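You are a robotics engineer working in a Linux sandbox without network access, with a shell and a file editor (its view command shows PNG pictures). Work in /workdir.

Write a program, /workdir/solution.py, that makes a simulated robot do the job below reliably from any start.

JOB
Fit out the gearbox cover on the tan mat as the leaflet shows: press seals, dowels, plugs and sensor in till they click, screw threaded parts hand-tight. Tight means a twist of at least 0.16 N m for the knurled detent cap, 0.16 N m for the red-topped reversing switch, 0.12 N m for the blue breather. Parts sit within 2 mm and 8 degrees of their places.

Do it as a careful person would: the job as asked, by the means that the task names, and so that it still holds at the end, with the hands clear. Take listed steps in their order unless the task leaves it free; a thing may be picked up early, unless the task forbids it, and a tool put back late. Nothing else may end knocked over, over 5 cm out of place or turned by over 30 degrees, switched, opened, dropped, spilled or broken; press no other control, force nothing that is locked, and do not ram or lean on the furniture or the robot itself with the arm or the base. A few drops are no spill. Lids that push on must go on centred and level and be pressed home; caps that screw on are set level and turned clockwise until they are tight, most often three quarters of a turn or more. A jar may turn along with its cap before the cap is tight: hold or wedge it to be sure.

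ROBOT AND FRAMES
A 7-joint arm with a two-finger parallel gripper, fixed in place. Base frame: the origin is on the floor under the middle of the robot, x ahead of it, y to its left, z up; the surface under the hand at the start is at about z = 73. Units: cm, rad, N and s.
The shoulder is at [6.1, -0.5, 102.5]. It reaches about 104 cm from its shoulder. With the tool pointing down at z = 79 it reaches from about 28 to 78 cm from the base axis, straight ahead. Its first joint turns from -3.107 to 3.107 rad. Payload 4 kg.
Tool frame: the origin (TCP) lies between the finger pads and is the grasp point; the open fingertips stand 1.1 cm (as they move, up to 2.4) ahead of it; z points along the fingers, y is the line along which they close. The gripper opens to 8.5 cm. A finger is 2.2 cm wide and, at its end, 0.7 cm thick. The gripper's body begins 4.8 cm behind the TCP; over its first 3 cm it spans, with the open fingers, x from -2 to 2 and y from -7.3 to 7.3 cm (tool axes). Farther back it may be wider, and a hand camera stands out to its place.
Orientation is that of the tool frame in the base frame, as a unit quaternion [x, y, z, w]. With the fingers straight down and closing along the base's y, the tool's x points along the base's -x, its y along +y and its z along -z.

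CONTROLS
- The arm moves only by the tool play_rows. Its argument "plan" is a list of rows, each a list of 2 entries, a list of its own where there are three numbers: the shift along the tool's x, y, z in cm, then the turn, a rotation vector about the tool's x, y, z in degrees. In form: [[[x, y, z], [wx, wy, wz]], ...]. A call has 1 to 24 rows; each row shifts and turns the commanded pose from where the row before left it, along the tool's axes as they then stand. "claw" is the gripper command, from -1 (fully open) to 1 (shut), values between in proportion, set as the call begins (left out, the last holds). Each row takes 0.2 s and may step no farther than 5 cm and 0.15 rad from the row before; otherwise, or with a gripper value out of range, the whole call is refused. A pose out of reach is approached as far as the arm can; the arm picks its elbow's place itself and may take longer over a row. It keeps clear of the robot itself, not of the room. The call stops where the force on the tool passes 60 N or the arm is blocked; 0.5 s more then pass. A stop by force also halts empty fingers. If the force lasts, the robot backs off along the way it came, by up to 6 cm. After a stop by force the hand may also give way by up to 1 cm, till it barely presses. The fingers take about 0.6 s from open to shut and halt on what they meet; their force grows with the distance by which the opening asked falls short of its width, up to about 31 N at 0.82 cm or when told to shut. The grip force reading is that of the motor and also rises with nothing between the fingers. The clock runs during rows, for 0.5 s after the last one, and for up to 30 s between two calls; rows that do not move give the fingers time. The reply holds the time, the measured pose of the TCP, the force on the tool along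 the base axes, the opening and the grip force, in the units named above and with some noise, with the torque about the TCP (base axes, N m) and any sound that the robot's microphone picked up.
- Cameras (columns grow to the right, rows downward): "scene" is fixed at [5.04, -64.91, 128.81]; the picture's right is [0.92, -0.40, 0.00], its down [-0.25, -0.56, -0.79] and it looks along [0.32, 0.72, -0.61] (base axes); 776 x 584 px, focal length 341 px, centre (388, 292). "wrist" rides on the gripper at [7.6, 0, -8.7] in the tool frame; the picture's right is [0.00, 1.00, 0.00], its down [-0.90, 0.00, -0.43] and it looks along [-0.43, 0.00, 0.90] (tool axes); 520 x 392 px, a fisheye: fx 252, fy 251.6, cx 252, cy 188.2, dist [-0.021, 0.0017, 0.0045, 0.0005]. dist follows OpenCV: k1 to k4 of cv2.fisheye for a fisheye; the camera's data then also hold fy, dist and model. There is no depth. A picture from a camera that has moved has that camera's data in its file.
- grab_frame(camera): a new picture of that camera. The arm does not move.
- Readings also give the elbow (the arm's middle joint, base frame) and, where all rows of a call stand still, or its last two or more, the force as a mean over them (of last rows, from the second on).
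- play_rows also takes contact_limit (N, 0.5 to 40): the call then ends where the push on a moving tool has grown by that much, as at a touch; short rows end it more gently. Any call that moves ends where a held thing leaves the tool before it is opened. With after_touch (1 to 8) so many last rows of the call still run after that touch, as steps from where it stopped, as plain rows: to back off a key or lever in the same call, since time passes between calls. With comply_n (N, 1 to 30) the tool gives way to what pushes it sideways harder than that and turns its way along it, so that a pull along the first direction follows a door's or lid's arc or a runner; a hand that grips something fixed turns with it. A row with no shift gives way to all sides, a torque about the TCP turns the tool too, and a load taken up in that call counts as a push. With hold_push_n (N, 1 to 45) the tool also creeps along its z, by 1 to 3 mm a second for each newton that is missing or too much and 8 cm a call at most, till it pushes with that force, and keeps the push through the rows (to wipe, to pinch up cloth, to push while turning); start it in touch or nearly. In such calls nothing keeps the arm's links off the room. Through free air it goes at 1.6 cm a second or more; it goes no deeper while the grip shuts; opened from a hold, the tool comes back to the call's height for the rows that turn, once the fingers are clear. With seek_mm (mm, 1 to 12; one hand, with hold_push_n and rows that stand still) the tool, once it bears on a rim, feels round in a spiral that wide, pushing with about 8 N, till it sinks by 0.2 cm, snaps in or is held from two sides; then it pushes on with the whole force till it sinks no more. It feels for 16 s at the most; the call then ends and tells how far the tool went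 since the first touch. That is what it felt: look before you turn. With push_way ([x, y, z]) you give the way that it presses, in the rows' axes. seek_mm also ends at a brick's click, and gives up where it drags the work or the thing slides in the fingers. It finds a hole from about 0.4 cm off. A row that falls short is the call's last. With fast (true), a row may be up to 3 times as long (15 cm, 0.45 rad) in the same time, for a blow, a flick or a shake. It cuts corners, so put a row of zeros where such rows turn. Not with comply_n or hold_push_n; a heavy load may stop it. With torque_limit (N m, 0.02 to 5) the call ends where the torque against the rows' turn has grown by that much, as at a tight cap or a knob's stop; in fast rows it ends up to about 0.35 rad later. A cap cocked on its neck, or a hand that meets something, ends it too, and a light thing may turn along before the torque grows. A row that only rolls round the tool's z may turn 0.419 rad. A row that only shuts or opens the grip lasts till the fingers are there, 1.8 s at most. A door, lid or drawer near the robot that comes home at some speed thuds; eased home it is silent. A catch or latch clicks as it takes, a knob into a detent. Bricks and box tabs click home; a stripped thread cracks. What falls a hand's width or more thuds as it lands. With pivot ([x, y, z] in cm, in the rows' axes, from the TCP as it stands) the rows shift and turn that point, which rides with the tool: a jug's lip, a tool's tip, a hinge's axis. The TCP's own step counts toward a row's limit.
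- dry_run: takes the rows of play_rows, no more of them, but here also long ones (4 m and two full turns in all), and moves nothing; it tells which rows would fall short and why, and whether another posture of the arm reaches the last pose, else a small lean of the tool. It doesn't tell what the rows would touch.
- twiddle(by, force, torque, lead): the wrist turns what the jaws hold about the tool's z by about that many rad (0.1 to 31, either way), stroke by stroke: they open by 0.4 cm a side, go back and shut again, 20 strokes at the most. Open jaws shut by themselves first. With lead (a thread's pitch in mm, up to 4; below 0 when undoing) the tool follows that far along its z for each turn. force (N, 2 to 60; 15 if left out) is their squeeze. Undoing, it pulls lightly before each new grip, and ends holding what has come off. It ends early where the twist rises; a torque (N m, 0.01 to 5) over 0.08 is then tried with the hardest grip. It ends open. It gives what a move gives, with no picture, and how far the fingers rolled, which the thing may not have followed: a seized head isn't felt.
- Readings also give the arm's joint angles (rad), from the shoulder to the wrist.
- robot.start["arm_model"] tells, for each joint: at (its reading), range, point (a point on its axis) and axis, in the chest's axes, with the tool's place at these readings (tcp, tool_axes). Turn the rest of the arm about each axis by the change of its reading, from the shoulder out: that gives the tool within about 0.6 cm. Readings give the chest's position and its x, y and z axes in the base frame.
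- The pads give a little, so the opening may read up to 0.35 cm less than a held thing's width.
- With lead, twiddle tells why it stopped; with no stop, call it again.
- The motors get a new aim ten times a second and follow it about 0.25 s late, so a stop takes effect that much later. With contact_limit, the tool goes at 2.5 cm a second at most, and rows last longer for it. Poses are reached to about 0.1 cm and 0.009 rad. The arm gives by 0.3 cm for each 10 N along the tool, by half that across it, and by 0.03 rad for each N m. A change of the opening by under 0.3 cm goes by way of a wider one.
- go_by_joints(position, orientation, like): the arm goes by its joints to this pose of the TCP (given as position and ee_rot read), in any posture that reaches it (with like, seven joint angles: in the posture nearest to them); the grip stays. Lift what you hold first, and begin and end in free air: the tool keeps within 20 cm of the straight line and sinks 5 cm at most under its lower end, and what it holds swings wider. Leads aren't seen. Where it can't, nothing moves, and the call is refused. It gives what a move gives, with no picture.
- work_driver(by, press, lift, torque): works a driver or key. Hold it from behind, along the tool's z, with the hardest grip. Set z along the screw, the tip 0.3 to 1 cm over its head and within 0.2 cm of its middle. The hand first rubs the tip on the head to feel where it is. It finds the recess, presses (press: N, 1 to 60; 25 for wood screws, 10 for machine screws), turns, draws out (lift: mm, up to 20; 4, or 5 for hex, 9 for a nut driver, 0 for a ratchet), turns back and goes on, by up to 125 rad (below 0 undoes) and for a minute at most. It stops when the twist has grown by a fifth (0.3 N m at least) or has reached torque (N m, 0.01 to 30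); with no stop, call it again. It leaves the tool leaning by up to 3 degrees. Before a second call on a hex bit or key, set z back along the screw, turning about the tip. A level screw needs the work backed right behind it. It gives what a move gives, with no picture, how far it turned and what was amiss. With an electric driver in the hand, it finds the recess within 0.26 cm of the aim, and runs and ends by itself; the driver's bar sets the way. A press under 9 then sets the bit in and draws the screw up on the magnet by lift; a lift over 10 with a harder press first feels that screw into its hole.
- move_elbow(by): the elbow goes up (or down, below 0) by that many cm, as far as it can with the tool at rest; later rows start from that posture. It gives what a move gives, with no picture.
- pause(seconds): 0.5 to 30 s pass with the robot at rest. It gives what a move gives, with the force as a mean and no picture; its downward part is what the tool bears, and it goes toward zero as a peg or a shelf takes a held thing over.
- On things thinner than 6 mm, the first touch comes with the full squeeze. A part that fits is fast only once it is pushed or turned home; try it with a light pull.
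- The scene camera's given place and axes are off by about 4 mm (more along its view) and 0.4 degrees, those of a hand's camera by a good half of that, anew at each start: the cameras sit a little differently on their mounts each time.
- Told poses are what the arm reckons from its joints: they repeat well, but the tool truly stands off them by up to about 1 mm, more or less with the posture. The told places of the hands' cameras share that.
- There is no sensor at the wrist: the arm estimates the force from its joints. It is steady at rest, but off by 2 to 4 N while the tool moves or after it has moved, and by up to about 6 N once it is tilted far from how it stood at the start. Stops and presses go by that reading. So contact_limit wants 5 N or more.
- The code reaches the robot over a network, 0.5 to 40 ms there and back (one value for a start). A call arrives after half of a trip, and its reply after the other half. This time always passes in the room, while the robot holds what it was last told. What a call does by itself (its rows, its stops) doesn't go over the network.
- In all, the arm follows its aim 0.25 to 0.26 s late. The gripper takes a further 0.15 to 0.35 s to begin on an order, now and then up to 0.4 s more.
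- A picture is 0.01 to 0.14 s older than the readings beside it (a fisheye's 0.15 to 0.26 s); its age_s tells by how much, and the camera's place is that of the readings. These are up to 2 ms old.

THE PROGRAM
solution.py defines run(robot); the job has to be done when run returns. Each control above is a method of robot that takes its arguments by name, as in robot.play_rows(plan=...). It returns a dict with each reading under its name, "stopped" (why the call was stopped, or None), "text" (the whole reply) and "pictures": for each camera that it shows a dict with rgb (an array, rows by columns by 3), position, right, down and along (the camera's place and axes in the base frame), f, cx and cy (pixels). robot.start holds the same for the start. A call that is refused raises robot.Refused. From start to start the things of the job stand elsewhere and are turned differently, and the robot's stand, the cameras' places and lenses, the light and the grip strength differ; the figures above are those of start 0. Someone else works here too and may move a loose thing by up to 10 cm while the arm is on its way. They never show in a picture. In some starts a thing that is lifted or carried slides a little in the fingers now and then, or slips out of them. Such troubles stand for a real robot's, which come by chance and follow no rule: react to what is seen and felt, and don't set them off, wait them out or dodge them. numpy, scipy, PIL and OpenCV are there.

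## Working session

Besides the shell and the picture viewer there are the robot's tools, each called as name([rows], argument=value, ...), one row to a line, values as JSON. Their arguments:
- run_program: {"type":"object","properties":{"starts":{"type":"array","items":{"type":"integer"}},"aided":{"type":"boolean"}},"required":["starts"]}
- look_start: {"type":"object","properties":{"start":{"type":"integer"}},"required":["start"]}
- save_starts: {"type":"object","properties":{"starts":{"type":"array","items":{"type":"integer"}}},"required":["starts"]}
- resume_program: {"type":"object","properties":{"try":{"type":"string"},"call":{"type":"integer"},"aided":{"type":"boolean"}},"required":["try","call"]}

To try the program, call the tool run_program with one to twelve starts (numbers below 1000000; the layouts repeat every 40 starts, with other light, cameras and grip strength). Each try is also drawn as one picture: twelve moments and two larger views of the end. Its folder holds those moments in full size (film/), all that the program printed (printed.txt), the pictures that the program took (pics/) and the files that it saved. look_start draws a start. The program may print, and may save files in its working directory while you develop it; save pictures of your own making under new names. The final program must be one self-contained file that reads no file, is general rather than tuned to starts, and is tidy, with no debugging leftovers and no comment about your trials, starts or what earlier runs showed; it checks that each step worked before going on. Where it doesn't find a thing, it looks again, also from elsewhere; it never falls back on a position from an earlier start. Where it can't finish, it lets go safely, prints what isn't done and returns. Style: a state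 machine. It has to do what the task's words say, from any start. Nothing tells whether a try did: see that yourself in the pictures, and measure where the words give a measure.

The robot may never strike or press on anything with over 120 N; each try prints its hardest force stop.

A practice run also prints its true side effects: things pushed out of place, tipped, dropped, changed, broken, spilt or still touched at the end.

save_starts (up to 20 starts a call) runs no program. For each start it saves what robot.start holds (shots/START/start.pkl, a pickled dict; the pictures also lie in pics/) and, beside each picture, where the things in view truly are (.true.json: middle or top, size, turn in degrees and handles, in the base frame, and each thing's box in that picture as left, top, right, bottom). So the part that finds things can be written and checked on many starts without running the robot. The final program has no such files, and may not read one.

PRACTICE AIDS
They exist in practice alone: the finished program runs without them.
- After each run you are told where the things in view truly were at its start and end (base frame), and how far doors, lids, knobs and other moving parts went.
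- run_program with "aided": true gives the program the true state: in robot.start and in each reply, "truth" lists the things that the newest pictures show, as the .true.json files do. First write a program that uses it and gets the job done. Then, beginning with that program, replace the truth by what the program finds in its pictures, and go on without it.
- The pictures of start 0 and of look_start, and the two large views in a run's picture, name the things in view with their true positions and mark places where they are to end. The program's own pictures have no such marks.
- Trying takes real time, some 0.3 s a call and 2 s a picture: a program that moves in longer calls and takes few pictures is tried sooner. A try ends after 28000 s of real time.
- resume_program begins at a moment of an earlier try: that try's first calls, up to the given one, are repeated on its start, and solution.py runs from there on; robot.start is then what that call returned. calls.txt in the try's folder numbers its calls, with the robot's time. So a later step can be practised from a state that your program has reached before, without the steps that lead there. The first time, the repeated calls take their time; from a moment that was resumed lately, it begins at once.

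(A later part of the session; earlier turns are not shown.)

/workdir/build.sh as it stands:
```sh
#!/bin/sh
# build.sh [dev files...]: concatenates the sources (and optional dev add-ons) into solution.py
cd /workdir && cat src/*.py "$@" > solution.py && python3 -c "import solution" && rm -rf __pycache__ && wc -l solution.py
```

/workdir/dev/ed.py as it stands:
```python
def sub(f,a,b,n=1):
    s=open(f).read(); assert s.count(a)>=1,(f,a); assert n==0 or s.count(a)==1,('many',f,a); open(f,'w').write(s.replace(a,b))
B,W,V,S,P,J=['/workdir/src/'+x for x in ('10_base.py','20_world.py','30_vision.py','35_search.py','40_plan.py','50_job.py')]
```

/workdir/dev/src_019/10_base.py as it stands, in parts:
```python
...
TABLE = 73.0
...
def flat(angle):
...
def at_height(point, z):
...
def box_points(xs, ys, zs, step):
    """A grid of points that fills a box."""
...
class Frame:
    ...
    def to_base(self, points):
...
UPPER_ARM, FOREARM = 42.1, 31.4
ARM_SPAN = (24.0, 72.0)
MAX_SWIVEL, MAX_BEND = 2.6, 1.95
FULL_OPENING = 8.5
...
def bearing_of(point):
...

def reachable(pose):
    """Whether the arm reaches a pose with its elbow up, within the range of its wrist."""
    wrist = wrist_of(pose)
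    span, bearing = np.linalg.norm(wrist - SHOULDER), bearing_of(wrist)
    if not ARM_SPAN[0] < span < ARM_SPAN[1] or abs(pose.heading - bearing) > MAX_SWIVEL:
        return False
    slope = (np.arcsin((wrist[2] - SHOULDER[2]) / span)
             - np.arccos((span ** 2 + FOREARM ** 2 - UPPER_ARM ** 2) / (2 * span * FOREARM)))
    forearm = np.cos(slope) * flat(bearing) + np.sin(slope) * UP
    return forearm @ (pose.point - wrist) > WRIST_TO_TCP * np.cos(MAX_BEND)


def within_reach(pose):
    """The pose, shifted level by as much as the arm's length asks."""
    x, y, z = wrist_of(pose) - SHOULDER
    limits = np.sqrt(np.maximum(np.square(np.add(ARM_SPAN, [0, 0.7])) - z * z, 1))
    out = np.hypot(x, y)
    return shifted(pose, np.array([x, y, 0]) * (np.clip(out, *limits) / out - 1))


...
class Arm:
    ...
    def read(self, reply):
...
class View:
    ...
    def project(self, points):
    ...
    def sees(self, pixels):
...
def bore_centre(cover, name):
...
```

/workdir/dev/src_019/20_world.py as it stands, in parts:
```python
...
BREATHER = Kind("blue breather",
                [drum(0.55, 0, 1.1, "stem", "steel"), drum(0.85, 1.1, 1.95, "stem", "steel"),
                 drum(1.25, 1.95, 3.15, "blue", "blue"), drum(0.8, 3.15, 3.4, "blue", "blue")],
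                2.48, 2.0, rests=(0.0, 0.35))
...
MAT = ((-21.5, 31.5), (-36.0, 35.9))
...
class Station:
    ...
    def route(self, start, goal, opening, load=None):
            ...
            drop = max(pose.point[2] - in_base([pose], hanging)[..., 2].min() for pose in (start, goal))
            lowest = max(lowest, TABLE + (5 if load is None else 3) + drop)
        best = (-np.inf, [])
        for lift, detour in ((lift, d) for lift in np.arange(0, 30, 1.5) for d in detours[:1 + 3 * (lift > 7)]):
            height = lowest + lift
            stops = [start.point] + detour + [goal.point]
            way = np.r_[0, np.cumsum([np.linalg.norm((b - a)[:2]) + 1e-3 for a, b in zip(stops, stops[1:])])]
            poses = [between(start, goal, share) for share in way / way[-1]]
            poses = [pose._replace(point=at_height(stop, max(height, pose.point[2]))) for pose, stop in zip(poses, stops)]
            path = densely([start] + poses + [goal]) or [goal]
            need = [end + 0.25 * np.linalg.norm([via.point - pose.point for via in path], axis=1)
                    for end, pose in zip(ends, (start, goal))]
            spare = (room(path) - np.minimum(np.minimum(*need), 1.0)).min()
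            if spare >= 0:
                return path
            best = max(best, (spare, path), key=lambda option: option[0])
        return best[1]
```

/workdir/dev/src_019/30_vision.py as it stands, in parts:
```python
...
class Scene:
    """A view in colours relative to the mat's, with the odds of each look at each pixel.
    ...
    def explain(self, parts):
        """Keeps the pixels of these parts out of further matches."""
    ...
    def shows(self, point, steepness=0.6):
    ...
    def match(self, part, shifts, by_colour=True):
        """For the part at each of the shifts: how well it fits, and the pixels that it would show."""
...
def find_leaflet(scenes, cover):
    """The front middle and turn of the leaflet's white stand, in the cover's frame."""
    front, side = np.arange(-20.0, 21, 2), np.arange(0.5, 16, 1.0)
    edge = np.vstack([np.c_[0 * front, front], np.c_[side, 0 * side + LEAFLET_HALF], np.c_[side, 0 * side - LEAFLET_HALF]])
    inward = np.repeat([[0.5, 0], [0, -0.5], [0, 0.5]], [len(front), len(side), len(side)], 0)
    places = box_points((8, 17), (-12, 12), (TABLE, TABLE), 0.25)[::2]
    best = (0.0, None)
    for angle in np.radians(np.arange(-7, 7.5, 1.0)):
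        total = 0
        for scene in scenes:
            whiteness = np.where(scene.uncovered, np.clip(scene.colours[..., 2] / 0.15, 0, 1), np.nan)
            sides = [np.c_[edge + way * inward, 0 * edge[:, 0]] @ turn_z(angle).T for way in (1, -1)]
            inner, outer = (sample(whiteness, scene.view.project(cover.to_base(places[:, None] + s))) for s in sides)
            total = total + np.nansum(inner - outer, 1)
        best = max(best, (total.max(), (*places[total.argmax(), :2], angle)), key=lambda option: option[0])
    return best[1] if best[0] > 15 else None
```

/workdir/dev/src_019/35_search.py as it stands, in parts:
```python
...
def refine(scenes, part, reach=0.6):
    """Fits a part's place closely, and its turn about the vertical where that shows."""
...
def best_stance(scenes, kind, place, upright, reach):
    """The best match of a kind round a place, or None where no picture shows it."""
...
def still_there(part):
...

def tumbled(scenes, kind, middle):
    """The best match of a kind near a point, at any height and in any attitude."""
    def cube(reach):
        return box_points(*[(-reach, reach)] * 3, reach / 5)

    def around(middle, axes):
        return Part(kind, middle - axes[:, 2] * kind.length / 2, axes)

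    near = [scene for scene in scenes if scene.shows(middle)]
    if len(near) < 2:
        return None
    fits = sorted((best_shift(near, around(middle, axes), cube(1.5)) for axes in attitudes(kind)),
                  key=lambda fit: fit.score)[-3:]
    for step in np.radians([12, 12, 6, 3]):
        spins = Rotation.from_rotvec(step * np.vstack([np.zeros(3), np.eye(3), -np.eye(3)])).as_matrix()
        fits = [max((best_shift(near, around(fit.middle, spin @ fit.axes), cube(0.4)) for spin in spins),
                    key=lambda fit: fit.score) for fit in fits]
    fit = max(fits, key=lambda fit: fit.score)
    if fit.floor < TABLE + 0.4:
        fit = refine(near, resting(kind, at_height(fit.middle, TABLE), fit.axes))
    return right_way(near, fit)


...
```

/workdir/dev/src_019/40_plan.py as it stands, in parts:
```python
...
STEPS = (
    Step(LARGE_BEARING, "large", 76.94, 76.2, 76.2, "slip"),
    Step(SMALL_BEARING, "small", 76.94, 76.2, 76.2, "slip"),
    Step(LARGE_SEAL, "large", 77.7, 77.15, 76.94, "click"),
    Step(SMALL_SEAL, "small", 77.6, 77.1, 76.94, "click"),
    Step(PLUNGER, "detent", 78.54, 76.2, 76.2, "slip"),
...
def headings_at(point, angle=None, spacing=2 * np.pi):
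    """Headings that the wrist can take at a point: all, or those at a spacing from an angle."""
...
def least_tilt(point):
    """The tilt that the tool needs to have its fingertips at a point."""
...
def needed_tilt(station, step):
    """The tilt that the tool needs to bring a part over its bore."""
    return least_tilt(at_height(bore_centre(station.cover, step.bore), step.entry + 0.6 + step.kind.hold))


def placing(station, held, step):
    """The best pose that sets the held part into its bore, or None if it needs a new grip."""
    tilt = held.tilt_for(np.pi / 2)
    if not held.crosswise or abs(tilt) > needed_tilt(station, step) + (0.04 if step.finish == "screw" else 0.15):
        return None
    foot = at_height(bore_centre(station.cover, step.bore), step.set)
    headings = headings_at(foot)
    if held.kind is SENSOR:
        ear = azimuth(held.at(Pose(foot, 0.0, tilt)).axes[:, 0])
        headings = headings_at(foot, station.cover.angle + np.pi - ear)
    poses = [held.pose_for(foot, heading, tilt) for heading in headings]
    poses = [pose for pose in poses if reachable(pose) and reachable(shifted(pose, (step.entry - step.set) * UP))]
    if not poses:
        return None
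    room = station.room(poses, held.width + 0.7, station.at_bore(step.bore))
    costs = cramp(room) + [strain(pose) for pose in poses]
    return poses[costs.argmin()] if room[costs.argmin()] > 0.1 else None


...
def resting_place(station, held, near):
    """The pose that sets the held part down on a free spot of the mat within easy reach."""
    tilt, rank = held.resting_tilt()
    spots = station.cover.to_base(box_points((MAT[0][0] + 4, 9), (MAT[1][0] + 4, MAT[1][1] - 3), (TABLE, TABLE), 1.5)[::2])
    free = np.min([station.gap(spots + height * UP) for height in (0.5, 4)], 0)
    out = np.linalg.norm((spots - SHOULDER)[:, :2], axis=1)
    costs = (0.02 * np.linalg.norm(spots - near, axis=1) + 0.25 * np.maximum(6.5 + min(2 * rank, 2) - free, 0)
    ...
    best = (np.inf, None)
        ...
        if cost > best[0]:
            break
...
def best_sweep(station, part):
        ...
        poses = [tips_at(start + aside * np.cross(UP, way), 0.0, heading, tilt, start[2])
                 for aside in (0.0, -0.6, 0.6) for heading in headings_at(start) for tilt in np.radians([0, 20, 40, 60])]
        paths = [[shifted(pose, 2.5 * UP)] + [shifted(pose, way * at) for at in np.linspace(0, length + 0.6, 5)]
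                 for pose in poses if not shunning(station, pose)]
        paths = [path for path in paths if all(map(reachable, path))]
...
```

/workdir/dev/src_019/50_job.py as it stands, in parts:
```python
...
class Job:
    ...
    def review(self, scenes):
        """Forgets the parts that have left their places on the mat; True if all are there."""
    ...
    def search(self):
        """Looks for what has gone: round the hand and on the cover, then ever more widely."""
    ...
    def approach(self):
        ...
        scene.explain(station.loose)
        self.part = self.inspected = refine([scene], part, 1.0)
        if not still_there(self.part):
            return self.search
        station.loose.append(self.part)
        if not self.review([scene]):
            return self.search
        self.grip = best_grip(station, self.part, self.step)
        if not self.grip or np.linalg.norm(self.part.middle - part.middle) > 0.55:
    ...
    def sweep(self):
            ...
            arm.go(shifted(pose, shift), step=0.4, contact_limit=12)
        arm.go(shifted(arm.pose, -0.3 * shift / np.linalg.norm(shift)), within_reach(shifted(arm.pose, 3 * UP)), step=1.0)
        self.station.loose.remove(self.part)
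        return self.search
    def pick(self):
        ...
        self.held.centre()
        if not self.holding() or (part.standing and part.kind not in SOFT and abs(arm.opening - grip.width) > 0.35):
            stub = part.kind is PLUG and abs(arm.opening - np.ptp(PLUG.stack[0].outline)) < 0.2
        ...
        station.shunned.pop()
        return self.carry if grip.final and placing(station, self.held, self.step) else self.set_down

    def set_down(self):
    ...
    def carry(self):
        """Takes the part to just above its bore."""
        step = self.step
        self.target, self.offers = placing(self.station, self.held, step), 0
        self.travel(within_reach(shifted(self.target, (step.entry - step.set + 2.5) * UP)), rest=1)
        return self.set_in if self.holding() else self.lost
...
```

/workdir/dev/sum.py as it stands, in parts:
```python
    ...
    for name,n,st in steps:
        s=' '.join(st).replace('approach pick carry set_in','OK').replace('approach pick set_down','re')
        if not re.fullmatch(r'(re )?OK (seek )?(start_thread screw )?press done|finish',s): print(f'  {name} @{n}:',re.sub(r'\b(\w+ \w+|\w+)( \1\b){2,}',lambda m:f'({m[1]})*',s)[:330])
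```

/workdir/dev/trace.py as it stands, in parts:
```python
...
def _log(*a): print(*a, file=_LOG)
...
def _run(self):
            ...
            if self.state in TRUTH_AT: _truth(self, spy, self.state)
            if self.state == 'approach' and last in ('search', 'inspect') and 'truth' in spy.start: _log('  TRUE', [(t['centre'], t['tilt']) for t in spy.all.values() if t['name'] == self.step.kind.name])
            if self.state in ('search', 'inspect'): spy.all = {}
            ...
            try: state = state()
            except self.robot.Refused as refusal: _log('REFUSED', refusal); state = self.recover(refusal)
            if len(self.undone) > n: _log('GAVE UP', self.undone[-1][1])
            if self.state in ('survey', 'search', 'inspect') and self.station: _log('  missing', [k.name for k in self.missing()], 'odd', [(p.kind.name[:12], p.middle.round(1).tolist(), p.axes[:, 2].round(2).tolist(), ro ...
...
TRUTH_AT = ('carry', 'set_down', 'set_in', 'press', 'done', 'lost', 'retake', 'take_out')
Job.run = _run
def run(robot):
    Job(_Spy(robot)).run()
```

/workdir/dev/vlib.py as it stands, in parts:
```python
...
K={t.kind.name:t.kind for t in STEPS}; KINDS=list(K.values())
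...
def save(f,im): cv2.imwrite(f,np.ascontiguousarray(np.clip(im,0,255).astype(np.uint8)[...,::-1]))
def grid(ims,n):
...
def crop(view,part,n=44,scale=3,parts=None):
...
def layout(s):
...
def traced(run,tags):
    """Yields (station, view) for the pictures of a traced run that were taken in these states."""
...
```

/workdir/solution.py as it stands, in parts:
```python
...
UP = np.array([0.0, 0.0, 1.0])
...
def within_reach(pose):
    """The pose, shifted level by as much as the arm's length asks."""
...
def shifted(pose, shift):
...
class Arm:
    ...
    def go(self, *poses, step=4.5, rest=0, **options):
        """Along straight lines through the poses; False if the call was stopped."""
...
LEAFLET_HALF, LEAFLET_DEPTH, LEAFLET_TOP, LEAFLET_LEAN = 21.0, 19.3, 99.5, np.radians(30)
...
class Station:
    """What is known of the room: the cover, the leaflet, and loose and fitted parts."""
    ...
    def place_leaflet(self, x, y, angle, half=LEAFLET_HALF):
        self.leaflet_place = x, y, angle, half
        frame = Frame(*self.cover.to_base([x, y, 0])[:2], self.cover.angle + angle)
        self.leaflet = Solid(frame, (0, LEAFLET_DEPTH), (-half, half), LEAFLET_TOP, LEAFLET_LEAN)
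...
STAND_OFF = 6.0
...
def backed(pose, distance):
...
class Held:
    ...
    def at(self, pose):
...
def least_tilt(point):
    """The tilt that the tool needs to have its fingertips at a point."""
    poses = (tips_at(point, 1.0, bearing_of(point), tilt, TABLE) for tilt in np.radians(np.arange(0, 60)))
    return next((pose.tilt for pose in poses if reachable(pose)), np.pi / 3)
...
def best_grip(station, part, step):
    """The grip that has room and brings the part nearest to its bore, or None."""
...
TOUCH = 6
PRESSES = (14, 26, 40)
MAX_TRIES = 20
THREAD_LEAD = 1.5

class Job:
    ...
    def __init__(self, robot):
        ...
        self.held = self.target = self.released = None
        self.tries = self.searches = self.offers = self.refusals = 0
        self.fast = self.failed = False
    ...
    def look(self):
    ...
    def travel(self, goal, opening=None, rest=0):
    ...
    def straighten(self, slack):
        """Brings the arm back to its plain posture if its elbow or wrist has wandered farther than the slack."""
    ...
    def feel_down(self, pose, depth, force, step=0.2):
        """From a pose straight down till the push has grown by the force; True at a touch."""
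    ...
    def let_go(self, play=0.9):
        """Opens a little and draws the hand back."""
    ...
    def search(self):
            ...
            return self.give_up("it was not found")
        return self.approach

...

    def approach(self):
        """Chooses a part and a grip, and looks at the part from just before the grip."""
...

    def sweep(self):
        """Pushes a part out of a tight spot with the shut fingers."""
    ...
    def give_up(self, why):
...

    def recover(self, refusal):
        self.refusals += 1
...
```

```bash
cd /workdir && export OMP_NUM_THREADS=1 && cat > /tmp/t2.py <<'EOF'
exec(open('/workdir/dev/vlib.py').read())
run='/workdir/runs/019_start139'
ims=[]
L=list(traced(run,('survey','approach','search')))
st0=[s for s,v in L if v.tag=='approach'][0]
b=[p for p in st0.loose if p.kind is BREATHER][0]; print(b.foot,b.axes[:,2])
sc=[]
for st,v in L:
    if v.x['n']<=241 and v.sees(v.project(b.middle[None]))[0] and np.linalg.norm(v.eye-b.middle)<40:
        ims.append(crop(v,b,n=36,scale=3)); print(v.i,v.tag,v.x['n'],round(np.linalg.norm(v.eye-b.middle)))
        if v.tag=='survey': sc.append(Scene(v,st0))
        last=Scene(v,st0)
save('/tmp/a.png',grid(ims[:11]+ims[-1:],4))
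for name,S in (('survey',sc),('close',[last])):
    for s in S: s.explain([p for p in st0.loose if p is not b])
    for up in (True,False):
        f=best_stance(S,BREATHER,at_height(b.middle,TABLE),up,1.6); f=refine([s for s in S if s.shows(at_height(b.middle,TABLE))],f)
        print(name,up,f.middle.round(1),f.axes[:,2].round(2),round(f.score),round(f.shown))
EOF
python /tmp/t2.py
python - <<'EOF'
import glob,re,collections,numpy as np
D=collections.defaultdict(list)
for f in glob.glob('/workdir/runs/01[2-9]_*/log.txt'):
    L=open(f).read().split('\n')
    for i,l in enumerate(L):
        m=re.match(r'pick (.*?)/',l)
        if m and 'axis [0. 0. 1.]' in L[i+1]:
            w=float(re.search(r' w ([\d.]+)',L[i+1])[1])
            for k in L[i+2:i+12]:
                if "'claw': 1.0" in k:
                    o=float(re.search(r' w([\d.]+) g',k)[1])
                    if o>0.3: D[m[1]].append(round(o-w,2))
                    break
for k,v in D.items():
    v=np.array(v); print(k,len(v),np.percentile(v,[5,50,95]).round(2),sorted(v[abs(v-np.median(v))>0.1].tolist()))
EOF
```

```text
[74.60993425  9.36054229 73.        ] [0. 0. 1.]
1 survey 6 24
3 survey 10 32
5 survey 14 24
9 survey 22 29
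14 search 43 24
16 search 47 32
18 search 51 24
24 approach 146 24
33 approach 240 20
survey True [74.6  9.3 74.7] [0. 0. 1.] 3869 1785
survey False [75.4  8.3 74.1] [-0.66  0.66  0.34] 4061 1882
close True [74.5  9.1 74.7] [0. 0. 1.] 1010 386
close False [75.4  8.4 74.1] [-0.73  0.59  0.34] 1605 777
large ball bearing 52 [-0.14 -0.06 -0.01] []
small ball bearing 46 [-0.15 -0.05 -0.  ] []
detent plunger 39 [-0.02  0.02  0.03] []
green detent spring 42 [-0.05  0.02  0.03] []
knurled detent cap 46 [-0.08 -0.    0.02] []
blue breather 49 [-0.04  0.    0.01] [-0.33]
red-topped reversing switch 48 [-0.01  0.02  0.06] []
black speed sensor 46 [-0.07 -0.04  0.18] [0.13, 0.13, 0.14, 0.14, 0.14, 0.14, 0.14, 0.15, 0.15, 0.15, 0.15, 0.16, 0.16, 0.17, 0.17, 0.19, 0.19, 0.19]
hollow dowel 86 [-0.05  0.    0.01] []
yellow port plug 149 [-0.93  0.01  0.04] [-0.97, -0.97, -0.97, -0.97, -0.97, -0.97, -0.97, -0.93, -0.93, -0.93, -0.93, -0.93, -0.93, -0.93, -0.93, -0.93, -0.93, -0.93, -0.93, -0.92, -0.92, -0.92, -0.92, -0.92, -0.92, -0.92, -0.92, -0.92, -0.92, -0.92, -0.92, -0.47, -0.47, 0.12]
```

View /tmp/a.png

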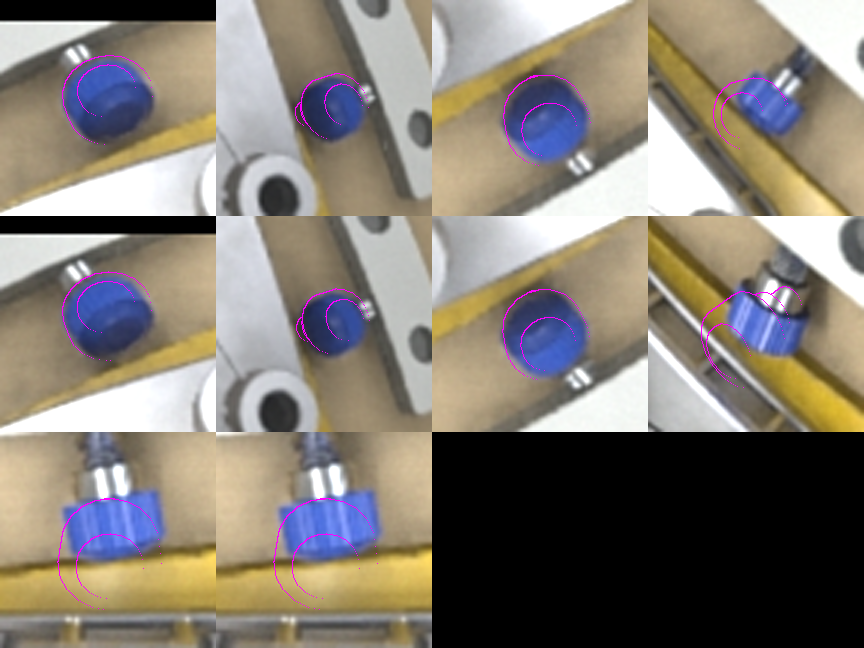

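```bash
cd /workdir && export OMP_NUM_THREADS=1 && cat > dev/ev_close.py <<'EOF'
exec(open('/workdir/dev/vlib.py').read())
cv2.setNumThreads(1)
from multiprocessing import Pool
def one(run):
    out=[]
    for st,v in traced(run,('approach',)):
        k=K[v.x['step'][0]]; c=[p for p in st.loose if p.kind is k]
        if not c: continue
        tip=v.tool[0]+v.tool[1][:,2]*8.5
        p=min(c,key=lambda p:np.linalg.norm(p.middle-tip))
        if not p.standing: continue
        s=Scene(v,st); s.explain([q for q in st.loose if q is not p])
        f=refine([s],p,1.0)
        if not still_there(f): continue
        t=time.process_time(); o=best_stance([s],k,at_height(f.middle,TABLE),False,1.6)
        out.append((k.name,run[-12:],v.x['n'],f.score,f.shown,o.score if o else -1e4,o.shown if o else 0,o.axes[2,2] if o else 0,time.process_time()-t))
    return out
with Pool(2) as P: R=sum(P.map(one,sorted(glob.glob('/workdir/runs/01[79]_*'))),[])
pickle.dump(R,open('/tmp/close.pkl','wb'))
for name in K:
    r=sorted([x for x in R if x[0]==name],key=lambda x:-(x[5]-x[3])/max(x[4],x[6]))
    print(name,len(r),f'{np.mean([x[8] for x in r]):.1f}s',[(x[1][-7:],x[2],round((x[5]-x[3])/max(x[4],x[6]),2),round(x[3]/x[4],1),round(x[7],1)) for x in r[:4]])
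EOF
time python dev/ev_close.py
```

```text
large ball bearing 35 0.0s [('start61', 26, -0.6, 1.1, np.float64(0.0)), ('tart155', 53, -0.61, 1.0, np.float64(0.0)), ('start58', 26, -0.69, 0.7, np.float64(0.0)), ('tart156', 26, -0.74, 0.8, np.float64(0.0))]
small ball bearing 31 0.0s [('start51', 49, -0.5, 1.3, np.float64(0.0)), ('tart138', 65, -0.58, 1.5, np.float64(0.0)), ('start77', 62, -0.66, 1.6, np.float64(0.0)), ('start10', 63, -0.66, 1.6, np.float64(0.0))]
large oil seal 30 0.1s [('tart139', 124, 0.01, 1.8, np.float64(-1.0)), ('start19', 119, 0.01, 1.8, np.float64(-1.0)), ('start10', 87, 0.0, 1.8, np.float64(-1.0)), ('start64', 77, 0.0, 1.8, np.float64(-1.0))]
small oil seal 29 0.1s [('start10', 110, 0.01, 1.9, np.float64(-1.0)), ('tart133', 100, 0.01, 1.9, np.float64(-1.0)), ('tart139', 146, 0.01, 1.9, np.float64(-1.0)), ('tart138', 107, 0.01, 1.9, np.float64(-1.0))]
detent plunger 26 0.0s [('tart133', 147, -0.62, 2.1, np.float64(-0.1)), ('start51', 121, -0.66, 2.2, np.float64(-0.1)), ('tart154', 152, -0.69, 2.3, np.float64(-0.1)), ('tart149', 117, -0.77, 1.6, np.float64(-0.1))]
green detent spring 24 0.0s [('start66', 241, 0.04, 1.7, np.float64(0.0)), ('start64', 148, -0.28, 1.6, np.float64(0.0)), ('start78', 176, -0.44, 1.6, np.float64(0.0)), ('start45', 145, -0.66, 1.8, np.float64(0.0))]
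knurled detent cap 38 0.0s [('start53', 315, 0.11, 1.3, np.float64(-1.0)), ('start53', 471, 0.11, 1.3, np.float64(-1.0)), ('start53', 265, 0.11, 1.1, np.float64(-1.0)), ('start53', 379, 0.1, 1.4, np.float64(-1.0))]
blue breather 33 0.1s [('tart139', 240, 0.62, 2.7, np.float64(0.3)), ('tart149', 211, -0.49, 2.2, np.float64(0.3)), ('tart154', 228, -0.5, 2.3, np.float64(0.3)), ('tart142', 304, -0.51, 2.2, np.float64(0.3))]
red-topped reversing switch 33 0.1s [('start45', 239, -1.1, 0.9, np.float64(0.0)), ('tart133', 239, -1.46, 1.8, np.float64(0.0)), ('tart155', 248, -1.56, 1.8, np.float64(0.0)), ('start77', 267, -1.6, 1.9, np.float64(0.0))]
black speed sensor 31 0.2s [('tart138', 272, -0.32, 1.9, np.float64(-0.1)), ('start58', 277, -0.39, 2.2, np.float64(-0.1)), ('start66', 373, -1.05, 2.1, np.float64(-0.1)), ('tart151', 252, -1.1, 2.1, np.float64(-0.1))]
hollow dowel 64 0.0s [('tart142', 407, -0.25, 1.6, np.float64(0.0)), ('start67', 337, -0.33, 1.6, np.float64(0.0)), ('tart149', 305, -0.44, 1.9, np.float64(0.0)), ('tart134', 313, -0.66, 2.0, np.float64(0.0))]
yellow port plug 75 0.1s [('tart138', 394, 0.1, 1.2, np.float64(0.6)), ('tart155', 398, 0.06, 2.1, np.float64(0.6)), ('start64', 468, -0.0, 2.3, np.float64(0.6)), ('tart149', 363, -0.03, 1.7, np.float64(0.6))]
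real	1m7.050s
user	2m4.970s
sys	0m1.393s
```

```bash
cd /workdir && export OMP_NUM_THREADS=1 && python - <<'EOF'
exec(open('/workdir/dev/ed.py').read())
sub(S,'''def tumbled(scenes''','''def seems_to_lie(scene, part):
    """Whether a part that is taken to stand fits a close picture clearly better in another stance."""
    other = part.standing and best_stance([scene], part.kind, at_height(part.middle, TABLE), False, 1.6)
    return bool(other) and other.score - part.score > 0.15 * max(part.shown, other.shown)


def tumbled(scenes''')
sub(J,'''        self.part = self.inspected = refine([scene], part, 1.0)
        if not still_there(self.part):
            return self.search
        station.loose.append(self.part)
        if not self.review([scene]):
            return self.search
''','''        self.part = refine([scene], part, 1.0)
        if not still_there(self.part):
            return self.search
        station.loose.append(self.part)
        if part is not self.inspected and seems_to_lie(scene, self.part):
            return self.inspect
        self.inspected = self.part
        if not self.review([scene]):
            return self.search
''')
sub(J,"abs(arm.opening - grip.width) > 0.35","abs(arm.opening - grip.width) > 0.27")
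sub(P,'''    return least_tilt(at_height(bore_centre(station.cover, step.bore), step.entry + 0.6 + step.kind.hold))
''','''    centre = bore_centre(station.cover, step.bore)
    return least_tilt(at_height(centre + 0.4 * flat(bearing_of(centre)), step.entry + 0.6 + step.kind.hold))
''')
EOF
cat dev/drop.py; cat dev/drops.py; python - <<'EOF'
exec(open('/workdir/dev/vlib.py').read())
for s in range(40):
    st=layout(s)
    if st is None: continue
    t=[(step.bore,round(np.degrees(needed_tilt(st,step)))) for step in STEPS if needed_tilt(st,step)>0]
    if t: print(s,t)
EOF
```

```text
# ---- development: drops parts on purpose, to practise the rescue (not part of the final program)
DROP_SHARE = 0.5
_plain = dict(next_step=Job.next_step, carry=Job.carry, set_down=Job.set_down, best_grip=best_grip)
def next_step(self):
    global UPRIGHT_TILTS
    if not hasattr(self, 'rng'): self.rng = np.random.default_rng(int(np.asarray(self.robot.start['pictures']['wrist']['rgb']).sum()) % 100000)
    self.drop = None
    if self.todo:
        k = self.todo[0].kind
        if k in (CAP, PLUG, LARGE_SEAL, SMALL_SEAL, SWITCH) and self.rng.random() < 0.3: self.drop = 'flip'
        elif self.rng.random() < DROP_SHARE: self.drop = self.rng.choice(['cover', 'cover', 'mat'])
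    _G['flip'] = self.drop == 'flip'
    return _plain['next_step'](self)
_G = {}
def best_grip(station, part, step):
    global UPRIGHT_TILTS, needed_tilt
    if _G.get('flip') and part.standing:
        keep = UPRIGHT_TILTS, needed_tilt
        UPRIGHT_TILTS = np.radians([-40, -35, -30]); needed_tilt = lambda *a: -0.7
        g = _plain['best_grip'](station, part, step); UPRIGHT_TILTS, needed_tilt = keep
        if g: return g
    return _plain['best_grip'](station, part, step)
def _drop(self):
    how, self.drop, st, rng, arm = self.drop, None, self.station, self.rng, self.arm
    _G['flip'] = False
    for _ in range(3000):
        if how == 'cover': p = st.cover.to_base([rng.uniform(-9, 7), rng.uniform(-16, 15), 0]); tilt = rng.uniform(0, 0.5)
        else:
            p = st.cover.to_base([rng.uniform(-16, 5), rng.uniform(-28, 28), 0]); tilt = 1.35 if how == 'flip' else rng.uniform(0.3, 1.2)
            if st.gap(at_height(p, 74)[None])[0] < 4 or not 40 < np.linalg.norm((p - SHOULDER)[:2]) < 80: continue
        for z in np.arange(76, 86, 0.5):
            pose = Pose(at_height(p, z), bearing_of(p) + rng.uniform(-0.2, 0.2), tilt)
            c = self.held.at(pose).corners
            if reachable(pose) and st.room([pose], self.held.width + 2, stretch=1.0)[0] > 0.8 and min(st.gap(c).min(), c[:, 2].min() - TABLE) > 1.0: break
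        else: continue
        break
    _log(f'  DROP {how} at {pose.point.round(1)} local {st.cover.to_local(pose.point).round(1)} tilt {np.degrees(pose.tilt):.0f}')
    self.travel(pose)
    arm.wait(4, opening=self.held.width + 2)
    arm.go(within_reach(shifted(arm.pose, 2 * UP)))
    return self.lost
def carry(self): return _drop(self) if self.drop else _plain['carry'](self)
def set_down(self): return _drop(self) if self.drop else _plain['set_down'](self)
Job.next_step, Job.carry, Job.set_down = next_step, carry, set_down
"""Per deliberate drop: where it landed and the states that followed."""
import sys,re,glob
for d in sys.argv[1:]:
  for f in sorted(glob.glob(d+'/log.txt'),key=lambda f:int(f.split('start')[1].split('/')[0])):
    print('==',f.split('/')[-2]); n=0; cur=None; rows=[]
    for l in open(f):
        m=re.match(r'   (\d+) ',l)
        if m: n=int(m[1])
        m=re.match(r'([a-z_]+) (.*?) ?sw ',l)
        if m:
            if m[1]=='next_step': cur=None
            elif cur is not None: cur[-1].append(m[1])
            name=m[2]
        elif 'DROP' in l: cur=[name.split('/')[0][-14:],n,l.split()[1],None,[]]; rows.append(cur)
        elif cur and cur[3] is None and 'TRUTH lost' in l:
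            m=re.search(r'\[(.*?)\] yaw \S+ tilt (\d+)',l); cur[3]=f"z{m[1].split(', ')[2]}/{m[2]}" if m else 'unseen'
        elif cur and l.startswith(('GAVE','REFUSED','Trace')): cur[-1].append('<'+l.strip()[8:30]+'>')
        elif cur and 'passed its limit' in l: cur[-1].append(f'!60N@{n}')
    for name,n,how,land,st in rows:
        s=' '.join(st[2:]).replace('approach pick carry set_in','OK').replace('approach pick set_down','re').replace('approach inspect','insp').replace('start_thread screw ','').replace('press done','.').replace('take_out set_down','out')
        print(f'  {name} @{n} {how} {land}:',re.sub(r'\b(\w+ \w+ \w+|\w+ \w+|\w+)( \1\b){2,}',lambda m:f'({m[1]})*',s)[:150])
6 [('dowel 2', 7)]
8 [('detent', 2), ('detent', 2), ('detent', 2), ('dowel 2', 8)]
13 [('detent', 8), ('detent', 8), ('detent', 8), ('vent', 5), ('dowel 2', 15), ('port 1', 3)]
18 [('dowel 2', 3)]
19 [('dowel 2', 7)]
33 [('dowel 2', 4)]
34 [('dowel 2', 4)]
36 [('dowel 2', 4)]
37 [('dowel 2', 1)]
```

View /workdir/runs/019_start154/film.png

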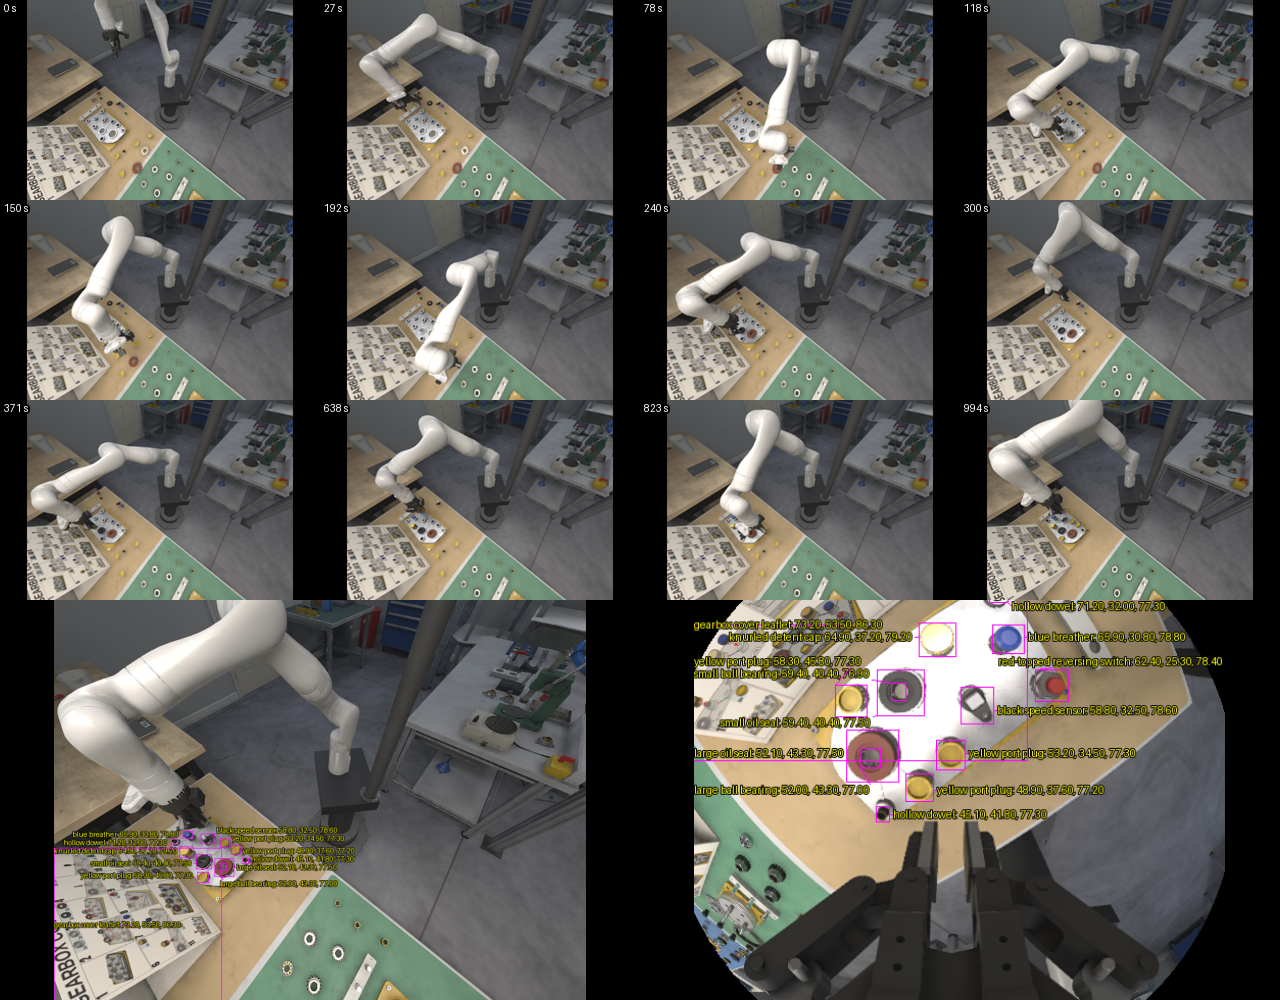

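```bash
cd /workdir && export OMP_NUM_THREADS=1 && python - <<'EOF'
exec(open('/workdir/dev/ed.py').read())
sub(P,"centre + 0.4 * flat(bearing_of(centre))","centre + 0.25 * flat(bearing_of(centre))")
sub(P,"np.radians(np.arange(0, 60)))","np.radians(np.arange(0, 60, 0.5)))")
sub(W,"        self.leaflet_place = x, y, angle, half\n","")
s=open(J).read()
a=s.index("    def approach(self):"); b=s.index("    def sweep(self):")
s=s[:a]+'''    def choose(self):
        """Chooses a part and a grip; one that has fallen onto something comes first."""
        self.tries += 1
        if self.tries > MAX_TRIES:
            return self.give_up("it took too many tries")
        parts = [part for part in self.station.loose if part.kind is self.step.kind]
        if not parts:
            return self.search
        parts = [part for part in parts if not part.on_mat] or parts
        grips = [(best_grip(self.station, part, self.step), part) for part in parts]
        self.grip, self.part = min(grips, key=lambda option: option[0].cost if option[0] else np.inf)
        part = self.part
        doubtful = not part.standing or not self.grip or (part.kind.turnover and part not in self.trusted)
        if part.on_mat and doubtful and part is not self.inspected:
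            return self.inspect
        self.straighten(0.5)
        return self.approach if self.grip else self.sweep

    def approach(self):
        """Goes to just before the grip and looks whether the part is still as it was seen."""
        station, part = self.station, self.part
        if not self.travel(backed(self.grip.pose, STAND_OFF), self.grip.opening, rest=2):
            station.shunned.append(self.grip.pose)
            self.straighten(0.0)
            return self.choose
        if not part.on_mat:
            return self.pick
        scene = Scene(self.look(), station)
        station.loose.remove(part)
        scene.explain(station.loose)
        self.part = refine([scene], part, 1.0)
        if not still_there(self.part):
            return self.search
        station.loose.append(self.part)
        if part is not self.inspected and seems_to_lie(scene, self.part):
            return self.inspect
        self.inspected = self.part
        if not self.review([scene]):
            return self.search
        self.grip = best_grip(station, self.part, self.step)
        if not self.grip or np.linalg.norm(self.part.middle - part.middle) > 0.55:
            return self.choose
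        return self.pick

'''+s[b:]
head,tail=s[:a],s[a:]
head=head.replace("return self.approach","return self.choose")
b=tail.index("    def sweep(self):")
tail=tail[:b]+tail[b:].replace("self.approach","self.choose")
s=head+tail
a=s.index("    def recover(self, refusal):"); b=s.index("def run(robot):")
s=s[:a]+'''    def recover(self, fault):
        """Takes the step up again after a refused call or another fault, and ends if they keep coming."""
        print(f"Fault: {fault}")
        self.faults += 1
        if self.faults > MAX_FAULTS + 2:
            return self.report
        if self.faults > MAX_FAULTS or not (self.step and self.todo):
            return self.finish
        return self.set_down if self.held else self.choose

    def finish(self):
        """Lowers what the hand still holds till it rests, and takes the hand clear."""
        arm = self.arm
        if self.held:
            self.feel_down(arm.pose, self.held.at(arm.pose).floor - TABLE, TOUCH, step=0.5)
            self.let_go()
        arm.go(within_reach(shifted(arm.pose, max(CLEAR_HEIGHT - arm.point[2], 0) * UP)))
        return self.report

    def report(self):
        left = "the work was broken off" if self.step else "the cover was not found"
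        for step, why in self.undone + [(step, left) for step in self.todo]:
            print(f"Not done: {step.kind.name} ({step.bore}): {why}.")
        if not self.undone and not self.todo:
            print("All parts are fitted.")


'''+s[b:]
s=s.replace('''            except self.robot.Refused as refusal:
                state = self.recover(refusal)''','''            except Exception as fault:
                state = self.recover(fault)''')
s=s.replace("self.refusals = 0","self.faults = 0").replace("MAX_TRIES = 20\n","MAX_TRIES, MAX_FAULTS = 20, 5\nCLEAR_HEIGHT = 95.0\n")
open(J,'w').write(s)
t=open('/workdir/dev/trace.py').read()
t=t.replace("except self.robot.Refused as refusal: _log('REFUSED', refusal); state = self.recover(refusal)","except Exception as fault: _log('REFUSED', _tb.format_exc()); state = self.recover(fault)")
t=t.replace("self.state == 'approach' and last in","self.state == 'choose' and last in")
t=t.replace("Job.run = _run\n","""Job.run = _run
_place = Station.place_leaflet
def _pl(self, x, y, angle, half=LEAFLET_HALF): self.leaflet_place = x, y, angle, half; _place(self, x, y, angle, half)
Station.place_leaflet = _pl
""")
open('/workdir/dev/trace.py','w').write(t)
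for f in ('sum.py','drops.py'):
    t=open('/workdir/dev/'+f).read()
    t=t.replace("' '.join(st).replace(","' '.join(st).replace('choose approach','approach').replace('choose','approach').replace('finish report','finish').replace(").replace("' '.join(st[2:]).replace(","' '.join(st[2:]).replace('choose approach','approach').replace('choose','approach').replace(")
    open('/workdir/dev/'+f,'w').write(t)
EOF
./build.sh && grep -n "self.approach\|self.choose" solution.py; awk 'length>120{print FILENAME": "FNR": "length}' src/*.py; python -m pyflakes solution.py 2>&1 | head; python - <<'EOF'
exec(open('/workdir/dev/vlib.py').read())
for s in (6,8,13,18,19,37):
    st=layout(s)
    print(s,[(step.bore,round(np.degrees(needed_tilt(st,step)),1)) for step in STEPS if needed_tilt(st,step)>0])
EOF
```

```text
1863 solution.py
1564:        return self.choose
1575:        return self.choose
1588:        return self.choose
1606:        return self.approach if self.grip else self.sweep
1614:            return self.choose
1631:            return self.choose
1672:            return self.choose
1700:        return self.choose
1843:        return self.set_down if self.held else self.choose
src/20_world.py: 277: 122
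src/30_vision.py: 236: 123
src/40_plan.py: 214: 123
src/40_plan.py: 250: 121
src/50_job.py: 256: 122
python3.13: No module named pyflakes
6 [('dowel 2', np.float64(6.5))]
8 [('detent', np.float64(2.0)), ('detent', np.float64(2.0)), ('detent', np.float64(2.0)), ('dowel 2', np.float64(8.0))]
13 [('detent', np.float64(7.0)), ('detent', np.float64(7.5)), ('detent', np.float64(7.0)), ('vent', np.float64(5.0)), ('dowel 2', np.float64(14.0)), ('port 1', np.float64(2.0))]
18 [('dowel 2', np.float64(2.0))]
19 [('dowel 2', np.float64(6.5))]
37 [('dowel 2', np.float64(1.0))]
```

```bash
cd /workdir && export OMP_NUM_THREADS=1 && python - <<'EOF'
exec(open('/workdir/dev/ed.py').read())
sub(P,'''    centre = bore_centre(station.cover, step.bore)
    return least_tilt(at_height(centre + 0.25 * flat(bearing_of(centre)), step.entry + 0.6 + step.kind.hold))
''','''    return least_tilt(at_height(bore_centre(station.cover, step.bore), step.entry + 0.6 + step.kind.hold))
''')
sub(P,"np.radians(np.arange(0, 60, 0.5)))","np.radians(np.arange(0, 60)))")
sub(B,"def reachable(pose):","def reachable(pose, stretch=0.0):")
sub(B,"span < ARM_SPAN[1] or","span < ARM_SPAN[1] + stretch or")
sub(B,"ARM_SPAN = (24.0, 72.0)\n","ARM_SPAN, SPARE_SPAN = (24.0, 72.0), 0.7\n")
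sub(B,"np.add(ARM_SPAN, [0, 0.7])","np.add(ARM_SPAN, [0, SPARE_SPAN])")
sub(P,"def placing(station, held, step):","def placing(station, held, step, stretch=0.0):")
sub(P,'''    poses = [pose for pose in poses if reachable(pose) and reachable(shifted(pose, (step.entry - step.set) * UP))]
''','''    poses = [pose for pose in poses
             if reachable(pose, stretch) and reachable(shifted(pose, (step.entry - step.set) * UP), stretch)]
''')
sub(J,'''        return self.carry if grip.final and placing(station, self.held, self.step) else self.set_down
''','''        self.target = placing(station, self.held, self.step, SPARE_SPAN / 2) if grip.final else None
        return self.carry if self.target else self.set_down
''')
sub(J,'''        step = self.step
        self.target, self.offers = placing(self.station, self.held, step), 0
''','''        step, self.offers = self.step, 0
''')
sub(W,'''            poses = [pose._replace(point=at_height(stop, max(height, pose.point[2]))) for pose, stop in zip(poses, stops)]
''','''            poses = [pose._replace(point=at_height(stop, max(height, pose.point[2])))
                     for pose, stop in zip(poses, stops)]
''')
sub(V,'''    edge = np.vstack([np.c_[0 * front, front], np.c_[side, 0 * side + LEAFLET_HALF], np.c_[side, 0 * side - LEAFLET_HALF]])
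''','''    half = np.full(len(side), LEAFLET_HALF)
    edge = np.vstack([np.c_[0 * front, front], np.c_[side, half], np.c_[side, -half]])
''')
sub(P,'''    spots = station.cover.to_base(box_points((MAT[0][0] + 4, 9), (MAT[1][0] + 4, MAT[1][1] - 3), (TABLE, TABLE), 1.5)[::2])
''','''    xs, ys = (MAT[0][0] + 4, 9), (MAT[1][0] + 4, MAT[1][1] - 3)
    spots = station.cover.to_base(box_points(xs, ys, (TABLE, TABLE), 1.5)[::2])
''')
sub(P,'''                 for aside in (0.0, -0.6, 0.6) for heading in headings_at(start) for tilt in np.radians([0, 20, 40, 60])]
''','''                 for aside in (0.0, -0.6, 0.6) for heading in headings_at(start)
                 for tilt in np.radians([0, 20, 40, 60])]
''')
sub(J,'''        arm.go(shifted(arm.pose, -0.3 * shift / np.linalg.norm(shift)), within_reach(shifted(arm.pose, 3 * UP)), step=1.0)
''','''        eased = shifted(arm.pose, -0.3 * shift / np.linalg.norm(shift))
        arm.go(eased, within_reach(shifted(eased, 3 * UP)), step=1.0)
''')
EOF
./build.sh dev/trace.py dev/drop.py && python -c "import solution"
```

```text
1973 solution.py
```

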